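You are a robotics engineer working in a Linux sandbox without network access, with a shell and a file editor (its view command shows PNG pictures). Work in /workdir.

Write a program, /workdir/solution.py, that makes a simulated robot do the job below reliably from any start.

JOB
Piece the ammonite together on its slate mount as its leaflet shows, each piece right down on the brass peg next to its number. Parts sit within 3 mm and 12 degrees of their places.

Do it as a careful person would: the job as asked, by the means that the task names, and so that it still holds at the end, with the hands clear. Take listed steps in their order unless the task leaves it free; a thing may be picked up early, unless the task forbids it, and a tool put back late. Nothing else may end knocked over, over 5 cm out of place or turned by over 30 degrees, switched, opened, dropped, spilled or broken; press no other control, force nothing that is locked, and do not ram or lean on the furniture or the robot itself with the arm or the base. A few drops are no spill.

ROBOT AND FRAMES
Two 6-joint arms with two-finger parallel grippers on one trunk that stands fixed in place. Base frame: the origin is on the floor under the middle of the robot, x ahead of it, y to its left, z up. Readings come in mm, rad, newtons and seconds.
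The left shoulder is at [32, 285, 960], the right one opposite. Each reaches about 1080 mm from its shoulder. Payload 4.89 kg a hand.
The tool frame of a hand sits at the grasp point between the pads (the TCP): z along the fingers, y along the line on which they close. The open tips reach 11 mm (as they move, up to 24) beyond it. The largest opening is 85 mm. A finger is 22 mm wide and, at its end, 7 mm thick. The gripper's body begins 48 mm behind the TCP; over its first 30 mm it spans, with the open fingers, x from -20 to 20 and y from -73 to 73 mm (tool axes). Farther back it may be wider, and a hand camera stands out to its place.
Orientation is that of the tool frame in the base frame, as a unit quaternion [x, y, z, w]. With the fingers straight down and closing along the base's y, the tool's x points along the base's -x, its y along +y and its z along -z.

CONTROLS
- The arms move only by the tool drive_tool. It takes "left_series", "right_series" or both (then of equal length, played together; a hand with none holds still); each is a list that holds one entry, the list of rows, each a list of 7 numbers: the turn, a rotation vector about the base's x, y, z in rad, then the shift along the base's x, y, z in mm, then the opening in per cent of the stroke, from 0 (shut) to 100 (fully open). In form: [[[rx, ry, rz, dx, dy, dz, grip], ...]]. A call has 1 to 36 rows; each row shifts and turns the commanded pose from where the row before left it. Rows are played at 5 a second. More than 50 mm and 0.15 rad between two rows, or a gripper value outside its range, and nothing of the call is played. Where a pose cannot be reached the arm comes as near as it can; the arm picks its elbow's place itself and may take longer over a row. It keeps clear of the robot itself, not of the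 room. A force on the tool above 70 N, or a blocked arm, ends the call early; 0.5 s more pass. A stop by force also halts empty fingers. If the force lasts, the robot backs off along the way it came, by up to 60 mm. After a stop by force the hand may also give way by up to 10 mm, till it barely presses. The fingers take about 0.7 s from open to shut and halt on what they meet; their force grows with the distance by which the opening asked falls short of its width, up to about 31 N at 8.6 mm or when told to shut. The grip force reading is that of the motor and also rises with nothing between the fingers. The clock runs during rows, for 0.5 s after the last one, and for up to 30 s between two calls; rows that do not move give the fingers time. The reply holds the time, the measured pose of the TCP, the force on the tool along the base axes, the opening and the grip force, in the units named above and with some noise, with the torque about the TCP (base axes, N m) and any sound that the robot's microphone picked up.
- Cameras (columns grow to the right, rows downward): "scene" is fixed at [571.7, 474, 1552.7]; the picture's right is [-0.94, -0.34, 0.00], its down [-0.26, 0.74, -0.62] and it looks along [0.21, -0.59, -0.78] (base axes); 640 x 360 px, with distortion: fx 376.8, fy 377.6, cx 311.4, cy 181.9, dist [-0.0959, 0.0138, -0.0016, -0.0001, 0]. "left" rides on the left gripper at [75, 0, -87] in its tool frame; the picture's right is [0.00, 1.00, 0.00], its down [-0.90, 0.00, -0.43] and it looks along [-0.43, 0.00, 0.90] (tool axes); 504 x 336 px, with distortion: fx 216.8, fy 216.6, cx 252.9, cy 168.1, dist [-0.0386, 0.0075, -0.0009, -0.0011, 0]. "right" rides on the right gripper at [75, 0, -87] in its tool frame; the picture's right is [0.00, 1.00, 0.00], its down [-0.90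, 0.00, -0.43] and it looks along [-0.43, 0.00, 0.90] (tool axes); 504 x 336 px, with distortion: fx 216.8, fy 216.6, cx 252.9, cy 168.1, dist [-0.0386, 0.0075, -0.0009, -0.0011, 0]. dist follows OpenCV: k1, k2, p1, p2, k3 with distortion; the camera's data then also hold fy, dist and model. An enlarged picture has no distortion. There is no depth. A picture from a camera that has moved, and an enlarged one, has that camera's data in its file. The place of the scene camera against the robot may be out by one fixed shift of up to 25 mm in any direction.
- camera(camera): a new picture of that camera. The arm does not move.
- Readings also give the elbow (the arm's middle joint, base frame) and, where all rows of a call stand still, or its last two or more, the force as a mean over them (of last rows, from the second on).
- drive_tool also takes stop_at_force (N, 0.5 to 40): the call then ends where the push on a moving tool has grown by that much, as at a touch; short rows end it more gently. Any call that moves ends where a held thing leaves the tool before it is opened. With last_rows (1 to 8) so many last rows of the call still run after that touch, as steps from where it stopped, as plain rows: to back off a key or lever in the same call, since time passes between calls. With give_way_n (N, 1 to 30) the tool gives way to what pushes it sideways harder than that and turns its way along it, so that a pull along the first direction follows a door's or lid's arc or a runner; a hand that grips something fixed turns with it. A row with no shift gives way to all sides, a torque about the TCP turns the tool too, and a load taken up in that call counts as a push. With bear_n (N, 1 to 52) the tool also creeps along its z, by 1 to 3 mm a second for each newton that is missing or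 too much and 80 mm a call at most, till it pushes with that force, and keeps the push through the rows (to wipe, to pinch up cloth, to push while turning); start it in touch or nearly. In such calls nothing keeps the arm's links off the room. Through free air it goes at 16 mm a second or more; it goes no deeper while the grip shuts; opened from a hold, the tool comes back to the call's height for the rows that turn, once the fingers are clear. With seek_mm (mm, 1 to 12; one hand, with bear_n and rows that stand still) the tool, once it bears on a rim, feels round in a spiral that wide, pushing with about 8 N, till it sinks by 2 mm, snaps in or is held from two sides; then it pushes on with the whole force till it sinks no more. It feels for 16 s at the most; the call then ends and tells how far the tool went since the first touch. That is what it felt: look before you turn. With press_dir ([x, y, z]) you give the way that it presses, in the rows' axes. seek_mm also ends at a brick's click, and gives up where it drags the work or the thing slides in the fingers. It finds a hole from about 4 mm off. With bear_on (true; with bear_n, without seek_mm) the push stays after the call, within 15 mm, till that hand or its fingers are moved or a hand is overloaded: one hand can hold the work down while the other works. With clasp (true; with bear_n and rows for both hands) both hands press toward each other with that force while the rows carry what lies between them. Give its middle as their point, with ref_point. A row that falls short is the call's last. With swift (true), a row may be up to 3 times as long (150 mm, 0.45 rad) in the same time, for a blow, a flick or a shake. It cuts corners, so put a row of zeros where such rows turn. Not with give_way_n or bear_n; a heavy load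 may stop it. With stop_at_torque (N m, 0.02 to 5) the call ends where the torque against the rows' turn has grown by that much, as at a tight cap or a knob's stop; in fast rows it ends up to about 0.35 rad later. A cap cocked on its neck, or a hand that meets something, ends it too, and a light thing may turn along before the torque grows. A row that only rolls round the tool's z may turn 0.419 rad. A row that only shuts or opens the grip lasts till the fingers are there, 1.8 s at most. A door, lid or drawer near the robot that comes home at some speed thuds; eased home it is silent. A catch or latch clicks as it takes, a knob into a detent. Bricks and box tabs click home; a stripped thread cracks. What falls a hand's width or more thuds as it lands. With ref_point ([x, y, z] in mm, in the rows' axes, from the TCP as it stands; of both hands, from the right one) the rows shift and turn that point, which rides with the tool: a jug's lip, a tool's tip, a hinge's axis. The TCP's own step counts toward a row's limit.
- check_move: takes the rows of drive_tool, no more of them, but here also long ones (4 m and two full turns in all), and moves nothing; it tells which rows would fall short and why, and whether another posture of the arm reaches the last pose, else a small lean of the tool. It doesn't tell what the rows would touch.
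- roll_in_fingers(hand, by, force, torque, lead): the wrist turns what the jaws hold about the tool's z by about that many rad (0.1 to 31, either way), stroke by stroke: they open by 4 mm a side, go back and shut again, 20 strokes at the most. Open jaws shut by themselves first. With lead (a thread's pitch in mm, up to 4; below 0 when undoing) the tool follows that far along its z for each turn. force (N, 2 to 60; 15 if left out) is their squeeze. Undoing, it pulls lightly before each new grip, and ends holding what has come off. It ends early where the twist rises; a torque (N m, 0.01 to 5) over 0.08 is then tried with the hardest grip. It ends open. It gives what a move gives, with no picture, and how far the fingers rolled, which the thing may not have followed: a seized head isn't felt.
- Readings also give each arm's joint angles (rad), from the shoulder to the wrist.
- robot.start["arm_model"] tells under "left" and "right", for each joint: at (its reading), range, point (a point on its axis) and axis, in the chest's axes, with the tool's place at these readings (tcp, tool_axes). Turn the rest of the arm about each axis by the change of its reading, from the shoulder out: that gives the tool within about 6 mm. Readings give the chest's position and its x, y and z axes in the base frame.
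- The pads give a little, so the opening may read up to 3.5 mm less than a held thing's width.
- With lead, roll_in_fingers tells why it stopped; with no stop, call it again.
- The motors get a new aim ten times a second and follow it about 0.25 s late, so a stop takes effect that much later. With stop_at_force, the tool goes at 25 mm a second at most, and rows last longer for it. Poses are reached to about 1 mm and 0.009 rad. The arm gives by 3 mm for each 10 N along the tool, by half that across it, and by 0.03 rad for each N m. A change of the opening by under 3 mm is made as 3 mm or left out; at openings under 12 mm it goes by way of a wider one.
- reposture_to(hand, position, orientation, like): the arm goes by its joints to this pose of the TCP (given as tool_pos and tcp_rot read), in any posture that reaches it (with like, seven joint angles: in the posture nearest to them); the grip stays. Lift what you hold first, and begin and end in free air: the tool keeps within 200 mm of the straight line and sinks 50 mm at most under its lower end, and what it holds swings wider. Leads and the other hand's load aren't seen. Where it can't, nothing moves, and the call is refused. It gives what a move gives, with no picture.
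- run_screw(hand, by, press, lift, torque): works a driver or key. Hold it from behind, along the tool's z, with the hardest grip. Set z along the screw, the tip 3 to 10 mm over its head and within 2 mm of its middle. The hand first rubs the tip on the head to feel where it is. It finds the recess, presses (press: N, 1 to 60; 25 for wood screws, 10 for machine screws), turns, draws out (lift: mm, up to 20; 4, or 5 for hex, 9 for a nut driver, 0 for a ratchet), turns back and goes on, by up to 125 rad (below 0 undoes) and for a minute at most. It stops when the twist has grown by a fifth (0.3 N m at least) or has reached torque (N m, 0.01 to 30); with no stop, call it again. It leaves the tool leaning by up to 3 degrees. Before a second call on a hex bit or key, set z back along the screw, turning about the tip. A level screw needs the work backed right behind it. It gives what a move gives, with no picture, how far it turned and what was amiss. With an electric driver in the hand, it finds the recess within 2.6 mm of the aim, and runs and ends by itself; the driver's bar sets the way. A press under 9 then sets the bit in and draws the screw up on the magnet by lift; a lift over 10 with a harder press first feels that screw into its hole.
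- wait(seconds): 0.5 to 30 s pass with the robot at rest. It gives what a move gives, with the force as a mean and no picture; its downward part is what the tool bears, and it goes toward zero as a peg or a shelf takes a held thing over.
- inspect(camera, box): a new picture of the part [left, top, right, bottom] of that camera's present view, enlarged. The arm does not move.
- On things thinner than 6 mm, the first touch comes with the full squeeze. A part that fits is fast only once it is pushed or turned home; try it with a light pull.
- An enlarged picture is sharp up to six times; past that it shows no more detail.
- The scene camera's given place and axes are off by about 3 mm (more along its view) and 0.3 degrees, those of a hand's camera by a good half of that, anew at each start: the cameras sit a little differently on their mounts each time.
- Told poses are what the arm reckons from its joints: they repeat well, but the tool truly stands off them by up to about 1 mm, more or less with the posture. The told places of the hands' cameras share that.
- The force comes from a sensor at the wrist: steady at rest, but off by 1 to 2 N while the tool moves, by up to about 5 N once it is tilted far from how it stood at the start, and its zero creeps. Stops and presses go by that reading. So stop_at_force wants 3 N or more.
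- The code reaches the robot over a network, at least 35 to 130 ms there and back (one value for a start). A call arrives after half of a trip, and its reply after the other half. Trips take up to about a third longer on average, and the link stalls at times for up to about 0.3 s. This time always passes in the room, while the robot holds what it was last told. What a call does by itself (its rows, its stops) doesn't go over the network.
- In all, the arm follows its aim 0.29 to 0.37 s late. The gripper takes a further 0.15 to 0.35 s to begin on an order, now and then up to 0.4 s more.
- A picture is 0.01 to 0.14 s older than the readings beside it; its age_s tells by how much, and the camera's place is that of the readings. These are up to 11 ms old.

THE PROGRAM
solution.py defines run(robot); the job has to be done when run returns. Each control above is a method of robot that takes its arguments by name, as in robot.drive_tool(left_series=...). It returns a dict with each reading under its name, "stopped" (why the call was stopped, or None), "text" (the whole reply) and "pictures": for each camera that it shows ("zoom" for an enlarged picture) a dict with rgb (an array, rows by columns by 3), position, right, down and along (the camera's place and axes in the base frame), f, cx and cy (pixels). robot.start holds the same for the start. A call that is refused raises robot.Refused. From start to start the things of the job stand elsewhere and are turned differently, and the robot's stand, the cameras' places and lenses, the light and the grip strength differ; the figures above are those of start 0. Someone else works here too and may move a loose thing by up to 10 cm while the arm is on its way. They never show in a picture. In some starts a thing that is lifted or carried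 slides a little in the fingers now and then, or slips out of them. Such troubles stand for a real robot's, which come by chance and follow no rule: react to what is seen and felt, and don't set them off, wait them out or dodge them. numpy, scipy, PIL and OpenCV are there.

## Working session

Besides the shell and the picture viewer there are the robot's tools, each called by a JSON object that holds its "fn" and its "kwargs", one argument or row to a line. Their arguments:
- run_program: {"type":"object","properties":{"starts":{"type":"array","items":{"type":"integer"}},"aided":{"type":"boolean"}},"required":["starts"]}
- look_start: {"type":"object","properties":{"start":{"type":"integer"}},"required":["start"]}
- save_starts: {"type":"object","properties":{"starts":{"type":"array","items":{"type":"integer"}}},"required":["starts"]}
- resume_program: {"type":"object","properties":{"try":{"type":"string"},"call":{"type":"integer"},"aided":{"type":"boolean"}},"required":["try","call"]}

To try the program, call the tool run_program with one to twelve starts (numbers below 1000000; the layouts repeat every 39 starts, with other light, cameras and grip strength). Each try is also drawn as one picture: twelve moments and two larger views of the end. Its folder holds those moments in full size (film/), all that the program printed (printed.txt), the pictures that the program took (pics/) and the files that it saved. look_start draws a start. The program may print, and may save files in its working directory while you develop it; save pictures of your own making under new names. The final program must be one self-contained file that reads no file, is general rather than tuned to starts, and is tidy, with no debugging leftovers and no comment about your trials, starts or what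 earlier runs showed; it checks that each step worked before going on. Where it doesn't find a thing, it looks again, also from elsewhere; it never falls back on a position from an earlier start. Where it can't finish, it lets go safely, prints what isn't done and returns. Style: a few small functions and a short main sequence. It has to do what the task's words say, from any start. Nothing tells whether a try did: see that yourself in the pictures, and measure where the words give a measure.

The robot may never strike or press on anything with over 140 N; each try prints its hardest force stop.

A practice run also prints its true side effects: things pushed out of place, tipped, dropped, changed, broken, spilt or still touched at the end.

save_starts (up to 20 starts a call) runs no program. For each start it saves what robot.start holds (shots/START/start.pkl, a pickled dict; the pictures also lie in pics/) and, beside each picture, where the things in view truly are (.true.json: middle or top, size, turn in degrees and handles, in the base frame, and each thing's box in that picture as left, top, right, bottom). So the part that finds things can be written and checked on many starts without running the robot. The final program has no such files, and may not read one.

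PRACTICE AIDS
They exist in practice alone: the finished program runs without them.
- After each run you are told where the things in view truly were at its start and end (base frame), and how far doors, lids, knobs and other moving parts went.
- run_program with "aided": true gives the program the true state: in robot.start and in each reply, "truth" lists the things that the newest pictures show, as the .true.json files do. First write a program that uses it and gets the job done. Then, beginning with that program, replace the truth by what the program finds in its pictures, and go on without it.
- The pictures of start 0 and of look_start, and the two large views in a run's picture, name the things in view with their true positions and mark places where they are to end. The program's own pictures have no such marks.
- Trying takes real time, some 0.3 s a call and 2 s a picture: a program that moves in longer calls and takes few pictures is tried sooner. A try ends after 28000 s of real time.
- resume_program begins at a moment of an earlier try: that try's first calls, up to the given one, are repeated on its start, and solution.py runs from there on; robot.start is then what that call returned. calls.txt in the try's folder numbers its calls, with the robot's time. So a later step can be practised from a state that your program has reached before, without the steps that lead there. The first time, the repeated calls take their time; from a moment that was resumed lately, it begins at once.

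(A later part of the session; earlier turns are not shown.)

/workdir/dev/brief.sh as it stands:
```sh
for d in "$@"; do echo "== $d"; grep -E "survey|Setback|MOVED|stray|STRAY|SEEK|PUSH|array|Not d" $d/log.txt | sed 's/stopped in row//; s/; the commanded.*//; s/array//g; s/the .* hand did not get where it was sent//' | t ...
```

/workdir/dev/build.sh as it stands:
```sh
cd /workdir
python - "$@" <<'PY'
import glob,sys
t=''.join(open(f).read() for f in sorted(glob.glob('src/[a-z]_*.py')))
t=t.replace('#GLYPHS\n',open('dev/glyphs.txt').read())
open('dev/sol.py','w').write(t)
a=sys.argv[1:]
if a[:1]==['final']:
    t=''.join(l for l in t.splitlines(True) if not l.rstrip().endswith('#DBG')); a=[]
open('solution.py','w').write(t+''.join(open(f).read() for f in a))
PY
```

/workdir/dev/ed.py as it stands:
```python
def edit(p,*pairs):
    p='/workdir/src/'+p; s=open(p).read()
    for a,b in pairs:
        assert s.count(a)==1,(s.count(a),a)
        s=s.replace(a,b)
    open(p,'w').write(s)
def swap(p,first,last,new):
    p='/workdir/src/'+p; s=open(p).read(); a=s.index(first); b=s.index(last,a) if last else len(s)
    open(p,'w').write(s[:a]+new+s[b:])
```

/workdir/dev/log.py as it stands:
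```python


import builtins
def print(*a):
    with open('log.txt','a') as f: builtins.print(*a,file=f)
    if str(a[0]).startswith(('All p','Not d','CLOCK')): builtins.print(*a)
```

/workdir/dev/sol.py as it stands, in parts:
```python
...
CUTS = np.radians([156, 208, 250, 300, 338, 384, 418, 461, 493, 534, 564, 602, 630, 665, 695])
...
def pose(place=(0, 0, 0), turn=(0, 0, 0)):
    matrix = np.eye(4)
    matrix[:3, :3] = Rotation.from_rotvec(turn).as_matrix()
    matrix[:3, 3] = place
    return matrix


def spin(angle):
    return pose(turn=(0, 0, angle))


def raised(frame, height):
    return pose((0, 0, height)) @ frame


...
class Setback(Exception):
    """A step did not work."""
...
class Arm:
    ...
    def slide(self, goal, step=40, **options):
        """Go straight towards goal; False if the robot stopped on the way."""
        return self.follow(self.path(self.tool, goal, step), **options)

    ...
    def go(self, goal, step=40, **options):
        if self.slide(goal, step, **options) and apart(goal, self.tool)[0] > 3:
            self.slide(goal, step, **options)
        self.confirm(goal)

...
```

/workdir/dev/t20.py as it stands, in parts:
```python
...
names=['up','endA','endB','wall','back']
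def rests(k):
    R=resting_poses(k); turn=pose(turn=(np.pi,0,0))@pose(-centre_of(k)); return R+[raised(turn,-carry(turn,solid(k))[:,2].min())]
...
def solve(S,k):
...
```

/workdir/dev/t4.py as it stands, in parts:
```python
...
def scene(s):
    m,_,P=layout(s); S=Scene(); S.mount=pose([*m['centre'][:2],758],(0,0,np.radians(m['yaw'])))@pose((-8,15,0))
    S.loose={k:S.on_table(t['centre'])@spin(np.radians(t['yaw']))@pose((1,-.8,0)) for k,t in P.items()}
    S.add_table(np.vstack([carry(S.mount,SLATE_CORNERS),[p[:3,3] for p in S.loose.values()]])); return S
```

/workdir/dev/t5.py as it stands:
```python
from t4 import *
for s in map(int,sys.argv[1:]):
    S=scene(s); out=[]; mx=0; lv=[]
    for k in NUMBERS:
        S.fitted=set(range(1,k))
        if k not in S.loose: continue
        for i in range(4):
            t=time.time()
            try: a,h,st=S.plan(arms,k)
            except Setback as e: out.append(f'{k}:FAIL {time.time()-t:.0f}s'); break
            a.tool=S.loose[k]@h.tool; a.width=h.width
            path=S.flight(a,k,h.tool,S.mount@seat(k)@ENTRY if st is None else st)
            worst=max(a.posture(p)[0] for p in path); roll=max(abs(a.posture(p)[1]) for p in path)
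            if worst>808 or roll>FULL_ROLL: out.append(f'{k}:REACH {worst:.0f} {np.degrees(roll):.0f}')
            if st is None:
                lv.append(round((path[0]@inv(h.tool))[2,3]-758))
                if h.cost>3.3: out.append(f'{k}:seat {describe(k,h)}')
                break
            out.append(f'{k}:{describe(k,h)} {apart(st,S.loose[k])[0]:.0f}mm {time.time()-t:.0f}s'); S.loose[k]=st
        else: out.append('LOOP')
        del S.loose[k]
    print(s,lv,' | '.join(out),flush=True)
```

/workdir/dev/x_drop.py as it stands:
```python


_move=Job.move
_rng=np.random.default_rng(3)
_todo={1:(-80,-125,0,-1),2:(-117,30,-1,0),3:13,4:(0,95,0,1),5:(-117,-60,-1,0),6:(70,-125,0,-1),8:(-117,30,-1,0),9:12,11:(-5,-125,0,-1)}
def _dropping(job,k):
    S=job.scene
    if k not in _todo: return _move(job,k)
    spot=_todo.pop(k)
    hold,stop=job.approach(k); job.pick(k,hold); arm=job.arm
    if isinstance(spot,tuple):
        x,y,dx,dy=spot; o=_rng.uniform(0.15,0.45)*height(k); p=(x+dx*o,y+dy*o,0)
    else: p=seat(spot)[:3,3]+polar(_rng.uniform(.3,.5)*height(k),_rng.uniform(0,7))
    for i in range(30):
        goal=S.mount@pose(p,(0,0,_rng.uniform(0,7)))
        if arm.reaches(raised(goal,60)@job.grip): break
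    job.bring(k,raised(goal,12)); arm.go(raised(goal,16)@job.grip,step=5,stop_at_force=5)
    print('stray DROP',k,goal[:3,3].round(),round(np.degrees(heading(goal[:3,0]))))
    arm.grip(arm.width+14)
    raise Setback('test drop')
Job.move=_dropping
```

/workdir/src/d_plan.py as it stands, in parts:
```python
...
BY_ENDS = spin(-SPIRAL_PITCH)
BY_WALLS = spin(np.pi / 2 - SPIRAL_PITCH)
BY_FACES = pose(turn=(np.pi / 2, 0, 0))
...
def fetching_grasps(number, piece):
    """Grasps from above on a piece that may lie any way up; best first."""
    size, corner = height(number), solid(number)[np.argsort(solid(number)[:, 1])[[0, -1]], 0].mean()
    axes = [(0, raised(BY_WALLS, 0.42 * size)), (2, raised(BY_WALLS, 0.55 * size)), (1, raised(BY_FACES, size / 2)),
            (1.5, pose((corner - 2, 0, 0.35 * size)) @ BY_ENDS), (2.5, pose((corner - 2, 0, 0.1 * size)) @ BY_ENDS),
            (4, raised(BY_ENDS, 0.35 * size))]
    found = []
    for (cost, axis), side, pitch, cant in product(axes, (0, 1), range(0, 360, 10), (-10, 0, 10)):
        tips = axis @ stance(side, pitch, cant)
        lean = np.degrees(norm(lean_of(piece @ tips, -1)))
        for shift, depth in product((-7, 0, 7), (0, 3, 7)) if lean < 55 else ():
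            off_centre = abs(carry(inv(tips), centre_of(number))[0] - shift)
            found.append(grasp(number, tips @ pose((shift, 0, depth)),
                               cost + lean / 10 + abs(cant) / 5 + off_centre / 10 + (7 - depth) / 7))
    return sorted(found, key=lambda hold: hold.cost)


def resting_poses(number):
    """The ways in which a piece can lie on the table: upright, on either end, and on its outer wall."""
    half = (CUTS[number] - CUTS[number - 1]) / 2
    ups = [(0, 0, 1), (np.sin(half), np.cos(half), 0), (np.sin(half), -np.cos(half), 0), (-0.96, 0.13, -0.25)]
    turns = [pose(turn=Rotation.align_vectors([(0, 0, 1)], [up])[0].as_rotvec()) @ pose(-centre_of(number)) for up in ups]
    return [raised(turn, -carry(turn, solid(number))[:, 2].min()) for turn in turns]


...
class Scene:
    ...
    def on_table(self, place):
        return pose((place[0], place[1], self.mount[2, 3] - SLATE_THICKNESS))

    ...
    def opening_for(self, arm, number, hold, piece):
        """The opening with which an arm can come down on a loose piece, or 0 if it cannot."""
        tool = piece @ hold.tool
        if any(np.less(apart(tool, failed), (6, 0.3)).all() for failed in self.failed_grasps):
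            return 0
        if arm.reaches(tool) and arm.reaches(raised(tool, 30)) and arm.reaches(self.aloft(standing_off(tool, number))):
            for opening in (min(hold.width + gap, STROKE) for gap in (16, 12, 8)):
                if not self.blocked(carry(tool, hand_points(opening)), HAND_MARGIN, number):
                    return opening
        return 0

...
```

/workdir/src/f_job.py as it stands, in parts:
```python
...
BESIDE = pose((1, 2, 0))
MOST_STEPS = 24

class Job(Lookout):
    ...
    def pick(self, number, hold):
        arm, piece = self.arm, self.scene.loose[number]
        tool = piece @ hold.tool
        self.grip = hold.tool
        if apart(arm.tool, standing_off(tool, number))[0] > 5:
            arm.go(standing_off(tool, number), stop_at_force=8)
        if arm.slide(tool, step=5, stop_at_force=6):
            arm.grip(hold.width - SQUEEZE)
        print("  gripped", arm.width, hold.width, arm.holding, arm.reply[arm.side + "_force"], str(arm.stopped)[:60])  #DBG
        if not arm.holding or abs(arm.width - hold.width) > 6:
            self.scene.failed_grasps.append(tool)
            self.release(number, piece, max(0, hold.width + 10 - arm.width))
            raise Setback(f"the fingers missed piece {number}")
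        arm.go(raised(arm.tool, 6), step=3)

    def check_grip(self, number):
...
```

```bash
cd /workdir; bash dev/brief.sh runs/016_start16; echo; grep -vE "^  (mount|exact|RESULT)" runs/016_start9/log.txt | sed 's/stopped in row//; s/array//g' | tr -s ' ' | cut -c1-150 | head -120
```

```text
== runs/016_start16
survey [1, 2, 3, 4, 5, 6, 7, 8, 9, 10, 11, 12, 13, 14]
stray DROP 1 [752. 40. 759.] 12
Setback: test drop
 SEEK [-2.67 -0.2 0.75] [0.0, 0.7, 1.6] 3 (left hand): it sank and bears again, or is held from two sides; the
stray DROP 2 [903. 105. 758.] 151
Setback: test drop
 stray 2 [914. 124. 750.] 0.52 6
 stray 2 [915. 125. 750.] 0.49 6
 STRAY 2 [919. 117. 750.] up [-0.98 0.14 -0.1 ]
plan 2 left 6.3(p80 c0 y-96 l0.32 e0 w27) (([675., -9., 747.]), ([-0.4, 0. , 0.9])) 357.3
 PUSH [-0.66 0.65 -0.01] [-0.8, -3.1, 3.7] None
stray DROP 3 [822. -48. 759.] -19
Setback: test drop
 stray 3 [820. -44. 772.] 0.45 6
 stray 3 [821. -43. 769.] 0.47 6
 STRAY 3 [823. -47. 764.] up [ 0.23 -0.32 0.92]
plan 3 left 2.1(p-20 c0 y174 l0.29 e0 w25) (([733., -89., 741.]), ([0., 0., 1.])) 588.9
plan 4 left 6.7(p50 c0 y174 l0.66 e0 w26) (([753., 151., 741.]), ([0., 0., 1.])) 682.0
 MOVED 4 [ 1. -0. -0.]
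plan 4 left 7.8(p40 c-8 y-180 l0.62 e0 w26) (([773., 131., 741.]), ([0., 0., 1.])) 695.1
Setback: : None
 SEEK [2.28 1.13 0.67] [0.4, 0.7, 2.1] 3 (left hand): it sank and bears again, or is held from two sides; the 
plan 5 left 0.1(p-0 c0 y174 l0.13 e0 w29) (([753., 151., 740.]), ([0., 0., 1.])) 810.1
stray DROP 5 [814. 94. 758.] -147
Setback: test drop
 stray 5 [833. 125. 759.] 0.56 6
 stray 5 [834. 126. 759.] 0.56 6
 STRAY 5 [837. 114. 757.] up [ 0.99 -0.11 -0.12]
plan 5 left 3.5(p80 c0 y84 l0.30 e0 w43) (([673., -9., 746.]), ([ 0.4, -0. , 0.9])) 944.0
stray DROP 6 [ 763. -110. 759.] 31
Setback: test drop
 stray 6 [ 699. -166. 754.] 0.35 6
 stray 6 [ 700. -165. 754.] 0.3 6
 STRAY 6 [ 695. -175. 756.] up [-0.99 0.12 -0.11]
plan 6 left 5.9(p80 c0 y-96 l0.30 e0 w31) (([673., -9., 748.]), ([-0.4, 0. , 0.9])) 1174.5
plan 7 right 0.9(p10 c0 y174 l0.16 e0 w34) (([ 932., -349., 741.]), ([0., 0., 1.])) 1278.3
stray DROP 8 [903. 106. 759.] 35
Setback: test drop
 stray 8 [814. 104. 759.] 0.54 6
 stray 8 [815. 102. 756.] 0.51 6
 STRAY 8 [801. 101. 758.] up [-0.98 0.14 -0.11]
plan 8 left 3.9(p-120 c90 y90 l0.51 e0 w29) (([662., -1., 759.]), ([-0.1, 1. , -0. ])) 1502.6
 stray 8 [672. -12. 756.] 0.42 6
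 stray 8 [670. -14. 756.] 0.43 6
 STRAY 8 [658. -9. 753.] up [0.3 0.95 0.01]
plan 8 left 2.1(p80 c0 y174 l0.40 e0 w35) (([672., -9., 746.]), ([0. , 0.4, 0.9])) 1659.1
 SEEK [-1.09 -1.84 0.14] [0.0, 1.0, 1.7] 3 (left hand): it sank and bears again, or is held from two sides; th
plan 9 right 0.1(p-0 c0 y-6 l0.19 e0 w38) (([ 727., -169., 740.]), ([0., 0., 1.])) 1763.3
Setback: : 4 (right hand): the force on the tool changed by as much as was asked
 SEEK [-2.44 0.94 1.86] [0.5, 1.1, 1.0] 3 (left hand): it sank and bears again, or is held from two sides; the
stray DROP 11 [756. -35. 758.] -85
Setback: test drop
 stray 11 [739. -15. 763.] 0.56 6
 stray 11 [740. -14. 766.] 0.56 6
 STRAY 11 [752. -19. 762.] up [0.33 0.94 0. ]
plan 11 left 4.1(p80 c2 y164 l0.42 e0 w46) (([687., -9., 749.]), ([0.1, 0.4, 0.9])) 2067.8
 SEEK [-2.03 0.25 0.3 ] [0.2, 0.7, -0.6] 3 (left hand): it sank and bears again, or is held from two sides; th
 SEEK [-1.75 0.88 0.94] [-0.1, 1.4, 0.5] 3 (left hand): it sank and bears again, or is held from two sides; th

mount [888.2 -29.4 757. ] 501 211 542
calibrated left [-0.75 1.56 -0.29] [888.86 -29.7 757.52] 0.018878408
calibrated right [ 1.33 1.18 -0.11] [889.13 -29.4 758.97] -0.0044597574
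survey [1, 2, 3, 4, 5, 6, 7, 8, 9, 10, 11, 12, 13, 14]
plan 1 left 0.9(p5 c0 y174 l0.40 e2 w21) None 122.0
 gripped 20.0 21 True [0.0, 0.1, 0.2] None
 carry at 43 16 [ 725. -162. 745.] [760. 50. 771.]
stray DROP 1 [760. 50. 759.] 5
Setback: test drop
 stray 1 [737. 96. 750.] 0.58 6
 stray 1 [738. 97. 750.] 0.57 6
 outline [(-27238, 0), (-27238, 0), (-27235, 1), (-27230, 1)]
 STRAY 1 [747. 94. 749.] up [-0.98 0.14 -0.13]
plan 1 left 6.9(p80 c0 y-96 l0.35 e0 w30) (([690., -22., 745.]), ([-0.4, 0. , 0.9])) 247.8
 gripped 27.5 30 True [-1.9, -0.1, 4.3] None
Setback: the left hand did not get where it was sent: 5 (left hand): the held thing left the tool; the commanded pose is now the measured one
 stray 1 [745. 95. 749.] 0.58 6
 stray 1 [743. 93. 749.] 0.56 6
 outline [(-27257, 0), (-27248, 0), (-27247, 0), (-27244, 0)]
 STRAY 1 [752. 92. 749.] up [-0.99 0.14 -0.1 ]
plan 1 left 6.8(p80 c0 y-96 l0.35 e0 w30) (([690., -22., 745.]), ([-0.4, 0. , 0.9])) 372.6
 gripped 27.5 30 True [-2.0, -0.1, 4.3] None
Setback: the left hand did not get where it was sent: 5 (left hand): the held thing left the tool; the commanded pose is now the measured one
 stray 1 [750. 90. 746.] 0.59 6
 stray 1 [748. 91. 749.] 0.56 6
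 outline [(-27869, 0), (-27868, 0), (-27867, 1), (-27865, 0)]
 STRAY 1 [757. 90. 749.] up [-0.98 0.14 -0.11]
plan 1 left 3.1(p100 c0 y-96 l0.35 e0 w33) (([698., -24., 751.]), ([-1. , 0.1, -0.2])) 496.5
 gripped 29.7 33 True [0.4, 1.4, 5.3] None
Setback: the left hand did not get where it was sent: 5 (left hand): the held thing left the tool; the commanded pose is now the measured one
 stray 1 [745. 90. 749.] 0.59 6
 stray 1 [746. 91. 749.] 0.56 6
 outline [(-27122, 0), (-27114, 1), (-27097, 0), (-27089, 0)]
 STRAY 1 [754. 88. 749.] up [-0.98 0.14 -0.1 ]
plan 1 left 3.2(p100 c0 y-96 l0.35 e0 w33) (([698., -24., 751.]), ([-1. , 0.1, -0.2])) 621.1
 gripped 29.2 33 True [-1.4, 1.0, 5.9] None
Setback: the left hand did not get where it was sent: 5 (left hand): the held thing left the tool; the commanded pose is now the measured one
 stray 1 [742. 90. 749.] 0.58 6
 stray 1 [743. 91. 749.] 0.56 6
 outline [(-26740, 0), (-26727, 1), (-26721, 0), (-26720, 0)]
 STRAY 1 [751. 87. 749.] up [-0.98 0.14 -0.11]
plan 1 left 3.8(p100 c0 y-96 l-0.01 e0 w33) (([698., -24., 751.]), ([-1. , 0.1, -0.2])) 744.7
 gripped 28.9 33 True [-0.2, -1.2, 5.6] None
Setback: the left hand did not get where it was sent: 5 (left hand): the held thing left the tool; the commanded pose is now the measured one
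 stray 1 [744. 88. 750.] 0.58 6
 stray 1 [742. 89. 750.] 0.56 6
 outline [(-26732, 0), (-26726, 0), (-26718, 1), (-26717, 0)]
 STRAY 1 [750. 86. 749.] up [-0.98 0.15 -0.11]
plan 1 left 4.6(p100 c0 y-96 l0.10 e0 w32) (([698., -25., 751.]), ([-1. , 0.1, -0.2])) 869.0
 gripped 29.2 32 True [-0.5, 0.5, 2.9] None
Setback: the left hand did not get where it was sent: 5 (left hand): the held thing left the tool; the commanded pose is now the measured one
 stray 1 [742. 87. 750.] 0.58 6
 stray 1 [740. 88. 750.] 0.55 6
 outline [(-26139, 0), (-26137, 0), (-26134, 0), (-26133, 0)]
 STRAY 1 [748. 85. 749.] up [-0.98 0.14 -0.11]
plan 1 left 4.6(p-80 c90 y90 l0.52 e0 w19) (([698., -25., 752.]), ([-1. , 0.1, -0.2])) 992.0
 gripped 18.9 19 True [-0.4, -1.5, 0.2] None
 carry at 51 11 [749. 84. 755.] [698. -25. 752.]
 set down [ 0.1 0.4 -0.9] 7 (left hand): the force on the tool changed 
 stray 1 [690. -23. 747.] 0.57 6
 stray 1 [691. -22. 750.] 0.55 6
 outline [(-27154, 0), (-27151, 0), (-27148, 0), (-27146, 0)]
 STRAY 1 [699. -24. 749.] up [-0.98 0.16 -0.12]
plan 1 left 9.0(p80 c2 y-106 l0.35 e0 w31) (([690., -22., 746.]), ([-0.4, 0.1, 0.9])) 1145.7
 gripped 26.7 31 True [-1.6, 0.2, 5.9] None
Setback: the left hand did not get where it was sent: 5 (left hand): the held thing left the tool; the commanded pose is now the measured one
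 stray 1 [696. -26. 747.] 0.57 6
 stray 1 [694. -25. 750.] 0.54 6
 outline [(-27689, 0), (-27681, 0), (-27680, 1), (-27678, 0)]
 STRAY 1 [703. -27. 749.] up [-0.98 0.16 -0.12]
plan 1 left 9.0(p80 c2 y-106 l0.35 e0 w31) (([690., -22., 746.]), ([-0.4, 0.1, 0.9])) 1298.9
 gripped 26.7 31 True [-1.5, 0.0, 6.0] None
Setback: the left hand did not get where it was sent: 5 (left hand): the held thing left the tool; the commanded pose is now the measured one
 stray 1 [700. -29. 746.] 0.56 6
 stray 1 [698. -28. 749.] 0.54 6
 outline [(-27544, 0), (-27544, 1), (-27539, 1), (-27526, 1)]
 STRAY 1 [707. -29. 749.] up [-0.98 0.16 -0.1 ]
plan 1 left 8.9(p80 c2 y-106 l0.35 e0 w31) (([690., -22., 746.]), ([-0.4, 0.1, 0.9])) 1449.1
 gripped 27.3 31 True [-1.8, 0.7, 4.9] None
Setback: the left hand did not get where it was sent: 5 (left hand): the held thing left the tool; the commanded pose is now the measured one
 stray 1 [702. -32. 749.] 0.58 6
 stray 1 [703. -31. 749.] 0.54 6
 outline [(-27634, 0), (-27630, 0), (-27628, 0), (-27623, 1)]
 STRAY 1 [711. -32. 750.] up [-0.99 0.14 -0.1 ]
plan 1 left 6.7(p80 c0 y-96 l0.35 e0 w30) (([690., -22., 745.]), ([-0.4, 0. , 0.9])) 1577.0
 gripped 25.9 30 True [-0.3, -1.0, 3.1] None
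Setback: the left hand did not get where it was sent: 5 (left hand): the held thing left the tool; the commanded pose is now the measured one
 stray 1 [706. -33. 749.] 0.58 6
 stray 1 [707. -32. 749.] 0.55 6
 outline [(-27610, 0), (-27610, 1), (-27607, 1), (-27605, 1)]
 STRAY 1 [715. -32. 750.] up [-0.98 0.14 -0.12]
plan 1 left 6.8(p80 c0 y-96 l0.35 e0 w30) (([690., -22., 745.]), ([-0.4, 0. , 0.9])) 1711.1
 gripped 26.5 30 True [-2.0, -0.7, 3.9] None
Setback: the left hand did not get where it was sent: 5 (left hand): the held thing left the tool; the commanded pose is now the measured one
Not done (too many setbacks); pieces not fitted: [1, 2, 3, 4, 5, 6, 7, 8, 9, 10, 11, 12, 13, 14]
CLOCK 1749.4
```

```bash
cd /workdir; grep -vE "^  (mount|RESULT)" runs/016_start16/log.txt | sed 's/stopped in row//; s/array//g' | tr -s ' ' | cut -c1-150 | awk '/^plan 4/{c=14} /^plan 9/{c=8} c&&c--' | head -60; grep -n "" runs/016_start16/calls.txt | awk -F: '$1>355 && $1<400' | cut -c1-170
```

```text
plan 4 left 6.7(p50 c0 y174 l0.66 e0 w26) (([753., 151., 741.]), ([0., 0., 1.])) 682.0
 MOVED 4 [ 1. -0. -0.]
plan 4 left 7.8(p40 c-8 y-180 l0.62 e0 w26) (([773., 131., 741.]), ([0., 0., 1.])) 695.1
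 gripped 25.2 26 True [-0.5, 1.1, -0.6] None
 carry at 43 53 [1069. 187. 747.] [992. -11. 771.]
Setback: the left hand did not get where it was sent: None
 carry at 55 20 [990. -10. 783.] [873. 131. 741.]
 set down [ 0.1 0.4 -0.3] 8 (left hand): the force on the tool changed 
plan 4 left 1.4(p10 c0 y-6 l0.40 e2 w26) None 755.6
 exact [ 0.2 -0.1 -0.6] [873.4 131.7 739.7] [-0.2 -0.3 0. ]
 gripped 25.6 26 True [0.0, -0.8, 0.5] None
 in hand [ 1.13 -0.31 -0.12] [ 0.6 -0.3 0.5] 25.6 [-0.4, 0.0, -0.2]
 carry at 48 51 [874. 132. 745.] [870. -69. 758.]
 in hand [0.02 0.02 0.05] [-0. -0. 0.1] 25.6 [0.0, -0.1, -0.2]
 in hand [-0.01 -0.02 -0.04] [-0. 0. -0.1] 25.6 [0.0, -0.3, 0.1]
 down [0.26 0.15 6.79] [0.0, -0.2, 0.6] 5 (left hand): the force on the tool changed by as much
 SEEK [2.28 1.13 0.67] [0.4, 0.7, 2.1] 3 (left hand): it sank and bears again, or is held from two sides; the comm
 in hand [-0.01 0.09 0.02] [ 0.4 0.1 -0. ] 25.6 [0.4, 0.7, 2.1]
 let go at [ 0.2 -0.55 0.45]
plan 5 left 0.1(p-0 c0 y174 l0.13 e0 w29) (([753., 151., 740.]), ([0., 0., 1.])) 810.1
 gripped 28.8 29 True [0.1, -0.6, 1.0] None
 carry at 42 24 [703. 314. 746.] [814. 94. 770.]
plan 9 right 0.1(p-0 c0 y-6 l0.19 e0 w38) (([ 727., -169., 740.]), ([0., 0., 1.])) 1763.3
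 gripped 38.4 38 True [0.0, -0.4, 0.9] None
 carry at 48 39 [ 857. -362. 746.] [825. -21. 770.]
Setback: the right hand did not get where it was sent: 4 (right hand): the force on the tool changed by as much as was asked; the commanded pose now l
 carry at 50 6 [825. -21. 778.] [707. -29. 740.]
 set down [ 0.3 -0.2 1. ] 6 (right hand): the force on the tool changed
plan 9 left 3.6(p-5 c0 y-6 l0.52 e4 w38) None 1834.3
 exact [-0.3 -0.5 0.1] [706.5 -28. 739.8] [-0.1 -0.2 0. ]
 gripped 37.2 38 True [0.5, 1.2, -0.3] None
 in hand [ 1.16 -0.67 0.02] [-0.3 0. -2.1] 37.2 [0.0, 0.9, -1.5]
 carry at 34 27 [708. -27. 746.] [902. 43. 759.]
 in hand [-0.04 -0. -0.07] [ 0.1 0. -0.1] 37.2 [-0.6, 1.2, -1.3]
 in hand [ 0.01 -0.01 -0.01] [0. 0. 0.] 37.2 [0.1, 0.2, -0.7]
 down [0.35 0.3 2.54] [-0.1, 0.7, -0.5] None
356:356 653.5 s drive_tool
357:357 655.2 s drive_tool
358:358 655.3 s inspect
359:359 657.3 s drive_tool
360:360 664.3 s drive_tool
361:361 664.4 s inspect
362:362 664.7 s inspect
363:363 666.5 s drive_tool
364:364 667.6 s drive_tool
365:365 667.7 s inspect
366:366 667.8 s inspect
367:367 669.3 s drive_tool
368:368 670.4 s drive_tool
369:369 671.6 s drive_tool
370:370 672.7 s drive_tool
371:371 673.9 s drive_tool
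372:372 676.0 s drive_tool
373:373 676.1 s inspect
374:374 678.6 s drive_tool
375:375 680.3 s drive_tool
376:376 680.4 s inspect
377:377 682.0 s drive_tool
378:378 685.7 s drive_tool
379:379 689.6 s drive_tool
380:380 695.1 s drive_tool
381:381 695.2 s inspect
382:382 699.8 s drive_tool
383:383 701.2 s drive_tool
384:384 701.2 s inspect
385:385 705.7 s drive_tool
386:386 707.8 s drive_tool
387:387 709.8 s drive_tool
388:388 711.5 s drive_tool
389:389 713.2 s drive_tool
390:390 717.0 s drive_tool
391:391 717.9 s drive_tool
392:392 719.7 s drive_tool
393:393 724.7 s drive_tool
394:394 727.8 s drive_tool
395:395 730.1 s drive_tool
396:396 731.9 s drive_tool
397:397 733.6 s drive_tool
398:398 735.2 s drive_tool
399:399 736.5 s drive_tool
```

```bash
cd /workdir/dev && python - <<'EOF'
from ed import *
edit('d_plan.py',
('''    """Grasps from above on a piece that may lie any way up; best first."""''',
 '''    """Grasps from above on a piece that may lie any way up; best first.

    A piece is a wedge: a blunt one squirts out of fingers that take its ends from the narrow side.
    """'''),
('''    axes = [(0, raised(BY_WALLS, 0.42 * size)), (2, raised(BY_WALLS, 0.55 * size)), (1, raised(BY_FACES, size / 2)),
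            (1.5, pose((corner - 2, 0, 0.35 * size)) @ BY_ENDS), (2.5, pose((corner - 2, 0, 0.1 * size)) @ BY_ENDS),
            (4, raised(BY_ENDS, 0.35 * size))]
''','''    axes = [(0, raised(BY_WALLS, 0.42 * size)), (2, raised(BY_WALLS, 0.55 * size)), (1, raised(BY_FACES, size / 2))]
    if CUTS[number] - CUTS[number - 1] < np.radians(40) or piece[2, 0] > -0.6:
        axes += [(1.5, pose((corner - 2, 0, 0.35 * size)) @ BY_ENDS), (4, raised(BY_ENDS, 0.35 * size)),
                 (2.5, pose((corner - 2, 0, 0.1 * size)) @ BY_ENDS)]
'''),
('(-0.96, 0.13, -0.25)','(-0.98, 0.14, -0.11)'))
EOF
cd /workdir; bash dev/build.sh dev/log.py; cd dev; export OMP_NUM_THREADS=1 OPENBLAS_NUM_THREADS=1
cat > t21.py <<'EOF'
from t20 import *
rng=np.random.default_rng(0)
for k in map(int,sys.argv[1:]):
  for j in (3,3,3,2,2):
    S=scene(9); S.fitted=set(range(1,k)); [S.loose.pop(i,None) for i in range(1,k+1)]; S.loose.pop(14,None)
    S.loose[k]=S.on_table((690,-20))@spin(rng.uniform(0,7))@pose(turn=rng.normal(0,.02,3))@rests(k)[j]; S.unread={k}
    print(k,names[j],solve(S,k),flush=True)
EOF
(python t21.py 1 3 5 > /tmp/a.txt 2>&1 & python t21.py 2 7 9 > /tmp/b.txt 2>&1; wait); cat /tmp/a.txt /tmp/b.txt
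```

```text
1 wall r c6.0 endA+23 1s > r c3.2 up+23 2s > seat
1 wall l c6.0 endA+23 1s > l c3.2 up+23 2s > seat
1 wall r c6.1 endA+23 1s > l c3.2 up+23 2s > seat
1 endB l c6.7 wall+23 2s > l c5.9 endA+23 1s > l c3.2 up+23 2s > seat
1 endB l c7.8 up+23 2s > seat
3 wall l c5.1 endA+23 1s > l c3.1 up+23 2s > seat
3 wall r c5.2 endA+23 1s > l c3.1 up+23 2s > seat
3 wall r c5.2 endA+23 1s > r c3.1 up+23 2s > seat
3 endB l c5.3 up+23 2s > seat
3 endB l c5.3 up+23 2s > seat
5 wall r c5.1 endA+23 2s > l c2.5 up+23 3s > seat
5 wall l c5.3 endA+23 1s > l c2.5 up+23 3s > seat
5 wall l c5.1 endA+23 2s > l c2.5 up+23 3s > seat
5 endB l c5.3 up+23 2s > seat
5 endB l c5.3 up+23 2s > seat
2 wall r c6.0 endA+23 1s > l c2.8 up+23 2s > seat
2 wall l c6.0 endA+23 1s > r c2.8 up+23 2s > seat
2 wall r c5.6 endA+23 1s > l c2.8 up+23 2s > seat
2 endB l c7.6 up+23 2s > seat
2 endB l c6.3 up+23 2s > seat
7 wall l c4.6 endA+23 2s > l c2.4 up+23 4s > seat
7 wall r c4.8 endA+23 2s > l c2.4 up+23 4s > seat
7 wall r c4.8 endA+23 2s > r c2.4 up+23 4s > seat
7 endB l c4.6 up+23 3s > seat
7 endB l c3.9 up+23 3s > seat
9 wall r c4.1 endA+23 3s > l c1.8 up+23 5s > seat
9 wall l c4.3 endA+23 3s > l c1.8 up+23 5s > seat
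9 wall l c4.1 endA+23 3s > l c1.8 up+23 5s > seat
9 endB l c4.0 up+23 4s > seat
9 endB r c4.0 up+23 4s > seat
```

```bash
cd /workdir/dev && python - <<'EOF'
from ed import *
edit('f_job.py',
('''        if not arm.holding or abs(arm.width - hold.width) > 6:
''','''        if not (arm.holding and abs(arm.width - hold.width) < 6 and arm.slide(raised(arm.tool, 6), step=3)):
'''),
('''            raise Setback(f"the fingers missed piece {number}")
        arm.go(raised(arm.tool, 6), step=3)
''','''            raise Setback(f"the fingers did not get hold of piece {number}")
'''),
('MOST_STEPS = 24','MOST_STEPS = 36'))
edit('d_plan.py',('(6, 0.3)).all()','(10, 0.3)).all()'))
EOF
cd /workdir; bash dev/build.sh dev/log.py dev/x_drop.py; python -c "import solution"; cd dev; export OMP_NUM_THREADS=1 OPENBLAS_NUM_THREADS=1
(timeout 570 python t5.py $(seq 0 14) > /tmp/a.txt 2>&1 & timeout 570 python t5.py $(seq 15 28) > /tmp/b.txt 2>&1; wait); cat /tmp/a.txt /tmp/b.txt | sed 's/\[.*\]//' | cut -c1-330
```

```text
0  2:3.7(p10 c0 y84 l0.20 e0 w30) 112mm 1s | 4:5.1(p30 c0 y84 l0.39 e0 w33) 236mm 1s | 5:0.0(p-0 c0 y174 l0.13 e0 w29) 289mm 1s | 9:REACH 808 125 | 9:seat 4.1(p10 c0 y174 l0.55 e4 w38) | 13:4.3(p10 c0 y84 l0.16 e0 w57) 71mm 2s
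1  4:2.3(p10 c0 y-6 l0.24 e0 w26) 101mm 1s | 7:0.0(p-0 c0 y174 l0.16 e0 w34) 183mm 3s | 9:0.0(p-0 c0 y174 l0.19 e0 w38) 44mm 2s | 13:3.0(p30 c0 y-6 l0.26 e0 w49) 109mm 2s
2  
3  2:3.2(p-10 c0 y-96 l0.26 e0 w30) 118mm 1s | 6:0.0(p-0 c0 y174 l0.14 e0 w30) 14mm 1s | 7:5.0(p20 c0 y84 l0.25 e0 w47) 287mm 4s | 9:0.0(p-0 c0 y174 l0.19 e0 w38) 74mm 2s | 13:4.6(p-20 c0 y-96 l0.24 e0 w57) 89mm 2s
4  7:5.0(p40 c0 y174 l0.42 e0 w34) 285mm 2s | 9:0.0(p-0 c0 y-6 l0.19 e0 w38) 68mm 2s | 13:seat 3.4(p5 c8 y173 l0.43 e2 w50)
5  1:0.6(p-0 c0 y174 l0.26 e0 w21) 48mm 1s | 3:0.6(p-0 c0 y174 l0.28 e0 w25) 60mm 1s | 4:2.6(p20 c0 y174 l0.30 e0 w26) 77mm 1s | 6:0.0(p-0 c0 y174 l0.14 e0 w30) 10mm 1s | 7:0.0(p-0 c0 y174 l0.16 e0 w34) 122mm 3s | 7:seat 7.1(p5 c-12 y175 l0.48 e4 w34) | 9:0.0(p-0 c0 y174 l0.19 e0 w38) 104mm 4s | 13:2.0(p20 c0 y174 l0.24 e0 w49) 
6  6:REACH 810 147 | 7:0.0(p-0 c0 y174 l0.16 e0 w34) 207mm 4s | 7:REACH 810 147
7  4:6.1(p30 c0 y-96 l0.35 e0 w33) 113mm 1s | 6:2.6(p20 c0 y174 l0.31 e0 w30) 77mm 1s | 7:REACH 809 132 | 9:0.0(p-0 c0 y174 l0.19 e0 w38) 284mm 3s
8  7:3.8(p20 c0 y84 l0.20 e0 w47) 323mm 4s | 9:0.0(p-0 c0 y-6 l0.19 e0 w38) 148mm 5s
9  4:2.6(p20 c0 y-6 l0.30 e0 w26) 277mm 3s | 5:0.0(p-0 c0 y174 l0.13 e0 w29) 91mm 1s | 7:seat 3.6(p30 c0 y-6 l0.52 e2 w33) | 9:0.0(p-0 c0 y174 l0.19 e0 w38) 281mm 4s | 9:seat 4.1(p10 c0 y174 l0.55 e4 w38) | 13:2.0(p20 c0 y174 l0.24 e0 w49) 52mm 2s
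10  4:2.6(p20 c0 y174 l0.30 e0 w26) 96mm 1s | 7:8.3(p50 c-6 y1 l0.55 e0 w36) 87mm 2s | 7:REACH 810 150 | 9:0.0(p-0 c0 y174 l0.19 e0 w38) 362mm 5s | 13:7.0(p40 c0 y-96 l0.23 e0 w56) 140mm 3s
11  7:4.6(p-40 c0 y-6 l0.34 e0 w34) 287mm 2s
12  4:1.6(p-10 c0 y174 l0.29 e0 w26) 49mm 1s
13  5:0.0(p-0 c0 y174 l0.13 e0 w29) 97mm 1s | 9:0.0(p-0 c0 y174 l0.19 e0 w38) 124mm 5s
14  13:2.0(p20 c0 y-6 l0.24 e0 w50) 54mm 1s
15  4:3.2(p-10 c0 y-96 l0.27 e0 w33) 66mm 1s | 13:seat 3.4(p10 c0 y174 l0.52 e4 w48)
16  4:7.8(p40 c-8 y-180 l0.62 e0 w26) 312mm 2s | 5:0.0(p-0 c0 y174 l0.13 e0 w29) 174mm 1s | 7:1.0(p10 c0 y174 l0.16 e0 w34) 83mm 2s | 7:seat 3.6(p30 c0 y-6 l0.52 e2 w33) | 9:0.0(p-0 c0 y174 l0.19 e0 w38) 235mm 6s | 9:seat 3.6(p-5 c0 y-6 l0.52 e4 w38)
17  1:0.6(p-0 c0 y174 l0.26 e0 w21) 66mm 1s | 4:2.6(p20 c0 y174 l0.30 e0 w26) 347mm 2s | 7:1.0(p-10 c0 y174 l0.16 e0 w34) 5mm 2s | 7:seat 4.2(p35 c0 y-6 l0.55 e2 w33) | 9:0.0(p-0 c0 y174 l0.19 e0 w38) 48mm 2s
18  4:3.7(p20 c0 y174 l0.31 e0 w26) 174mm 1s
19  9:0.0(p-0 c0 y174 l0.19 e0 w38) 112mm 4s
20  7:1.0(p10 c0 y174 l0.16 e0 w34) 35mm 1s | 9:0.0(p-0 c0 y174 l0.19 e0 w38) 437mm 4s
21  9:0.0(p-0 c0 y174 l0.19 e0 w38) 149mm 5s
22  13:seat 3.4(p5 c8 y173 l0.43 e2 w50)
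23  4:4.0(p30 c0 y-6 l0.42 e0 w26) 66mm 1s | 6:4.7(p-40 c0 y-6 l0.39 e0 w30) 292mm 2s | 13:4.4(p-20 c0 y84 l0.11 e0 w57) 94mm 2s
24  4:3.1(p-10 c0 y84 l0.17 e0 w33) 84mm 1s | 7:3.5(p-10 c0 y-96 l0.10 e0 w47) 323mm 3s | 9:0.0(p-0 c0 y174 l0.19 e0 w38) 166mm 4s
25  
26  
27  4:4.4(p10 c-10 y175 l0.42 e0 w26) 133mm 1s | 6:2.6(p20 c0 y174 l0.31 e0 w30) 175mm 1s | 9:REACH 808 160
28  7:4.2(p20 c0 y-96 l0.16 e0 w47) 128mm 1s
```

```bash
cd /workdir; bash dev/build.sh dev/log.py dev/x_drop.py; python -c "import solution"
```

```text
(no output)
```

{"fn": "run_program", "kwargs": {
  "starts": [9,11],
  "aided": true
}}

```text
start 9: the program ran to its end; ended at 3660 s after 1895 calls; force stops 0; side effects: none; picture: runs/017_start9/film.png
truly, at the start (base frame, mm): slate mount middle [875.0, -36.0, 754.0], turned -90.0 degrees; ammonite piece middle [725.0, -159.0, 750.0], turned -28.0 degrees; ammonite piece middle [753.0, 201.0, 750.0], turned 167.0 degrees; ammonite piece middle [770.0, -320.0, 751.0], turned -176.0 degrees; ammonite piece middle [1021.0, 211.0, 751.0], turned -100.0 degrees; ammonite piece middle [709.0, 310.0, 752.0], turned -41.0 degrees; ammonite piece middle [879.0, -244.0, 753.0], turned -67.0 degrees; ammonite piece middle [1056.0, -339.0, 754.0], turned -40.0 degrees; ammonite piece middle [693.0, 119.0, 754.0], turned -118.0 degrees; ammonite piece middle [922.0, -328.0, 755.0], turned -173.0 degrees; ammonite piece middle [891.0, 163.0, 756.0], turned -85.0 degrees; ammonite piece middle [709.0, -236.0, 757.0], turned -119.0 degrees; ammonite piece middle [823.0, 280.0, 758.0], turned -149.0 degrees; ammonite piece middle [1003.0, -233.0, 759.0], turned 144.0 degrees; ammonite piece middle [698.0, 46.0, 760.0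], turned 177.0 degrees
truly, at the end (base frame, mm): slate mount middle [875.0, -36.0, 754.0], turned -90.0 degrees; ammonite piece middle [888.0, 0.0, 768.0], turned 91.0 degrees; ammonite piece middle [865.0, -8.0, 768.0], turned 140.0 degrees; ammonite piece middle [855.0, -33.0, 769.0], turned -175.0 degrees; ammonite piece middle [865.0, -58.0, 769.0], turned -131.0 degrees; ammonite piece middle [891.0, -70.0, 770.0], turned -88.0 degrees; ammonite piece middle [920.0, -62.0, 771.0], turned -49.0 degrees; ammonite piece middle [937.0, -36.0, 772.0], turned -10.0 degrees; ammonite piece middle [935.0, -4.0, 772.0], turned 27.0 degrees; ammonite piece middle [913.0, 22.0, 773.0], turned 62.0 degrees; ammonite piece middle [879.0, 31.0, 774.0], turned 99.0 degrees; ammonite piece middle [845.0, 17.0, 775.0], turned 133.0 degrees; ammonite piece middle [822.0, -13.0, 776.0], turned 166.0 degrees; ammonite piece middle [821.0, -52.0, 777.0], turned -163.0 degrees; ammonite piece middle [841.0, -89.0, 778.0], turned -130.0 degrees
All pieces are on their pegs.
CLOCK 3660.4

start 11: the program ran to its end; ended at 4209 s after 2204 calls; force stops 0; side effects: none; picture: runs/017_start11/film.png
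truly, at the start (base frame, mm): slate mount middle [790.0, 56.0, 754.0], turned -89.0 degrees; ammonite piece middle [704.0, -135.0, 750.0], turned 96.0 degrees; ammonite piece middle [810.0, 398.0, 750.0], turned -147.0 degrees; ammonite piece middle [693.0, -289.0, 751.0], turned -112.0 degrees; ammonite piece middle [887.0, 302.0, 751.0], turned 39.0 degrees; ammonite piece middle [624.0, 345.0, 752.0], turned -160.0 degrees; ammonite piece middle [857.0, -132.0, 753.0], turned -80.0 degrees; ammonite piece middle [1048.0, -106.0, 754.0], turned 99.0 degrees; ammonite piece middle [749.0, 260.0, 754.0], turned -178.0 degrees; ammonite piece middle [718.0, -202.0, 755.0], turned -104.0 degrees; ammonite piece middle [838.0, 230.0, 756.0], turned 139.0 degrees; ammonite piece middle [622.0, -109.0, 757.0], turned 39.0 degrees; ammonite piece middle [731.0, 401.0, 758.0], turned -11.0 degrees; ammonite piece middle [832.0, -215.0, 759.0], turned 152.0 degrees; ammonite piece middle [645.0, 244.0, 760.0], turned -150.0 degrees
truly, at the end (base frame, mm): slate mount middle [790.0, 56.0, 754.0], turned -89.0 degrees; ammonite piece middle [801.0, 94.0, 768.0], turned 93.0 degrees; ammonite piece middle [779.0, 85.0, 768.0], turned 140.0 degrees; ammonite piece middle [769.0, 60.0, 769.0], turned -174.0 degrees; ammonite piece middle [780.0, 35.0, 769.0], turned -129.0 degrees; ammonite piece middle [689.0, 223.0, 754.0], turned 92.0 degrees; ammonite piece middle [857.0, -132.0, 753.0], turned -80.0 degrees; ammonite piece middle [1048.0, -106.0, 754.0], turned 99.0 degrees; ammonite piece middle [749.0, 260.0, 754.0], turned -178.0 degrees; ammonite piece middle [718.0, -202.0, 755.0], turned -104.0 degrees; ammonite piece middle [839.0, 234.0, 756.0], turned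 141.0 degrees; ammonite piece middle [622.0, -109.0, 757.0], turned 39.0 degrees; ammonite piece middle [731.0, 401.0, 758.0], turned -11.0 degrees; ammonite piece middle [832.0, -215.0, 759.0], turned 152.0 degrees; ammonite piece middle [645.0, 244.0, 760.0], turned -150.0 degrees
Not done (too many setbacks); pieces not fitted: [5, 6, 7, 8, 9, 10, 11, 12, 13, 14]
CLOCK 4209.3
```

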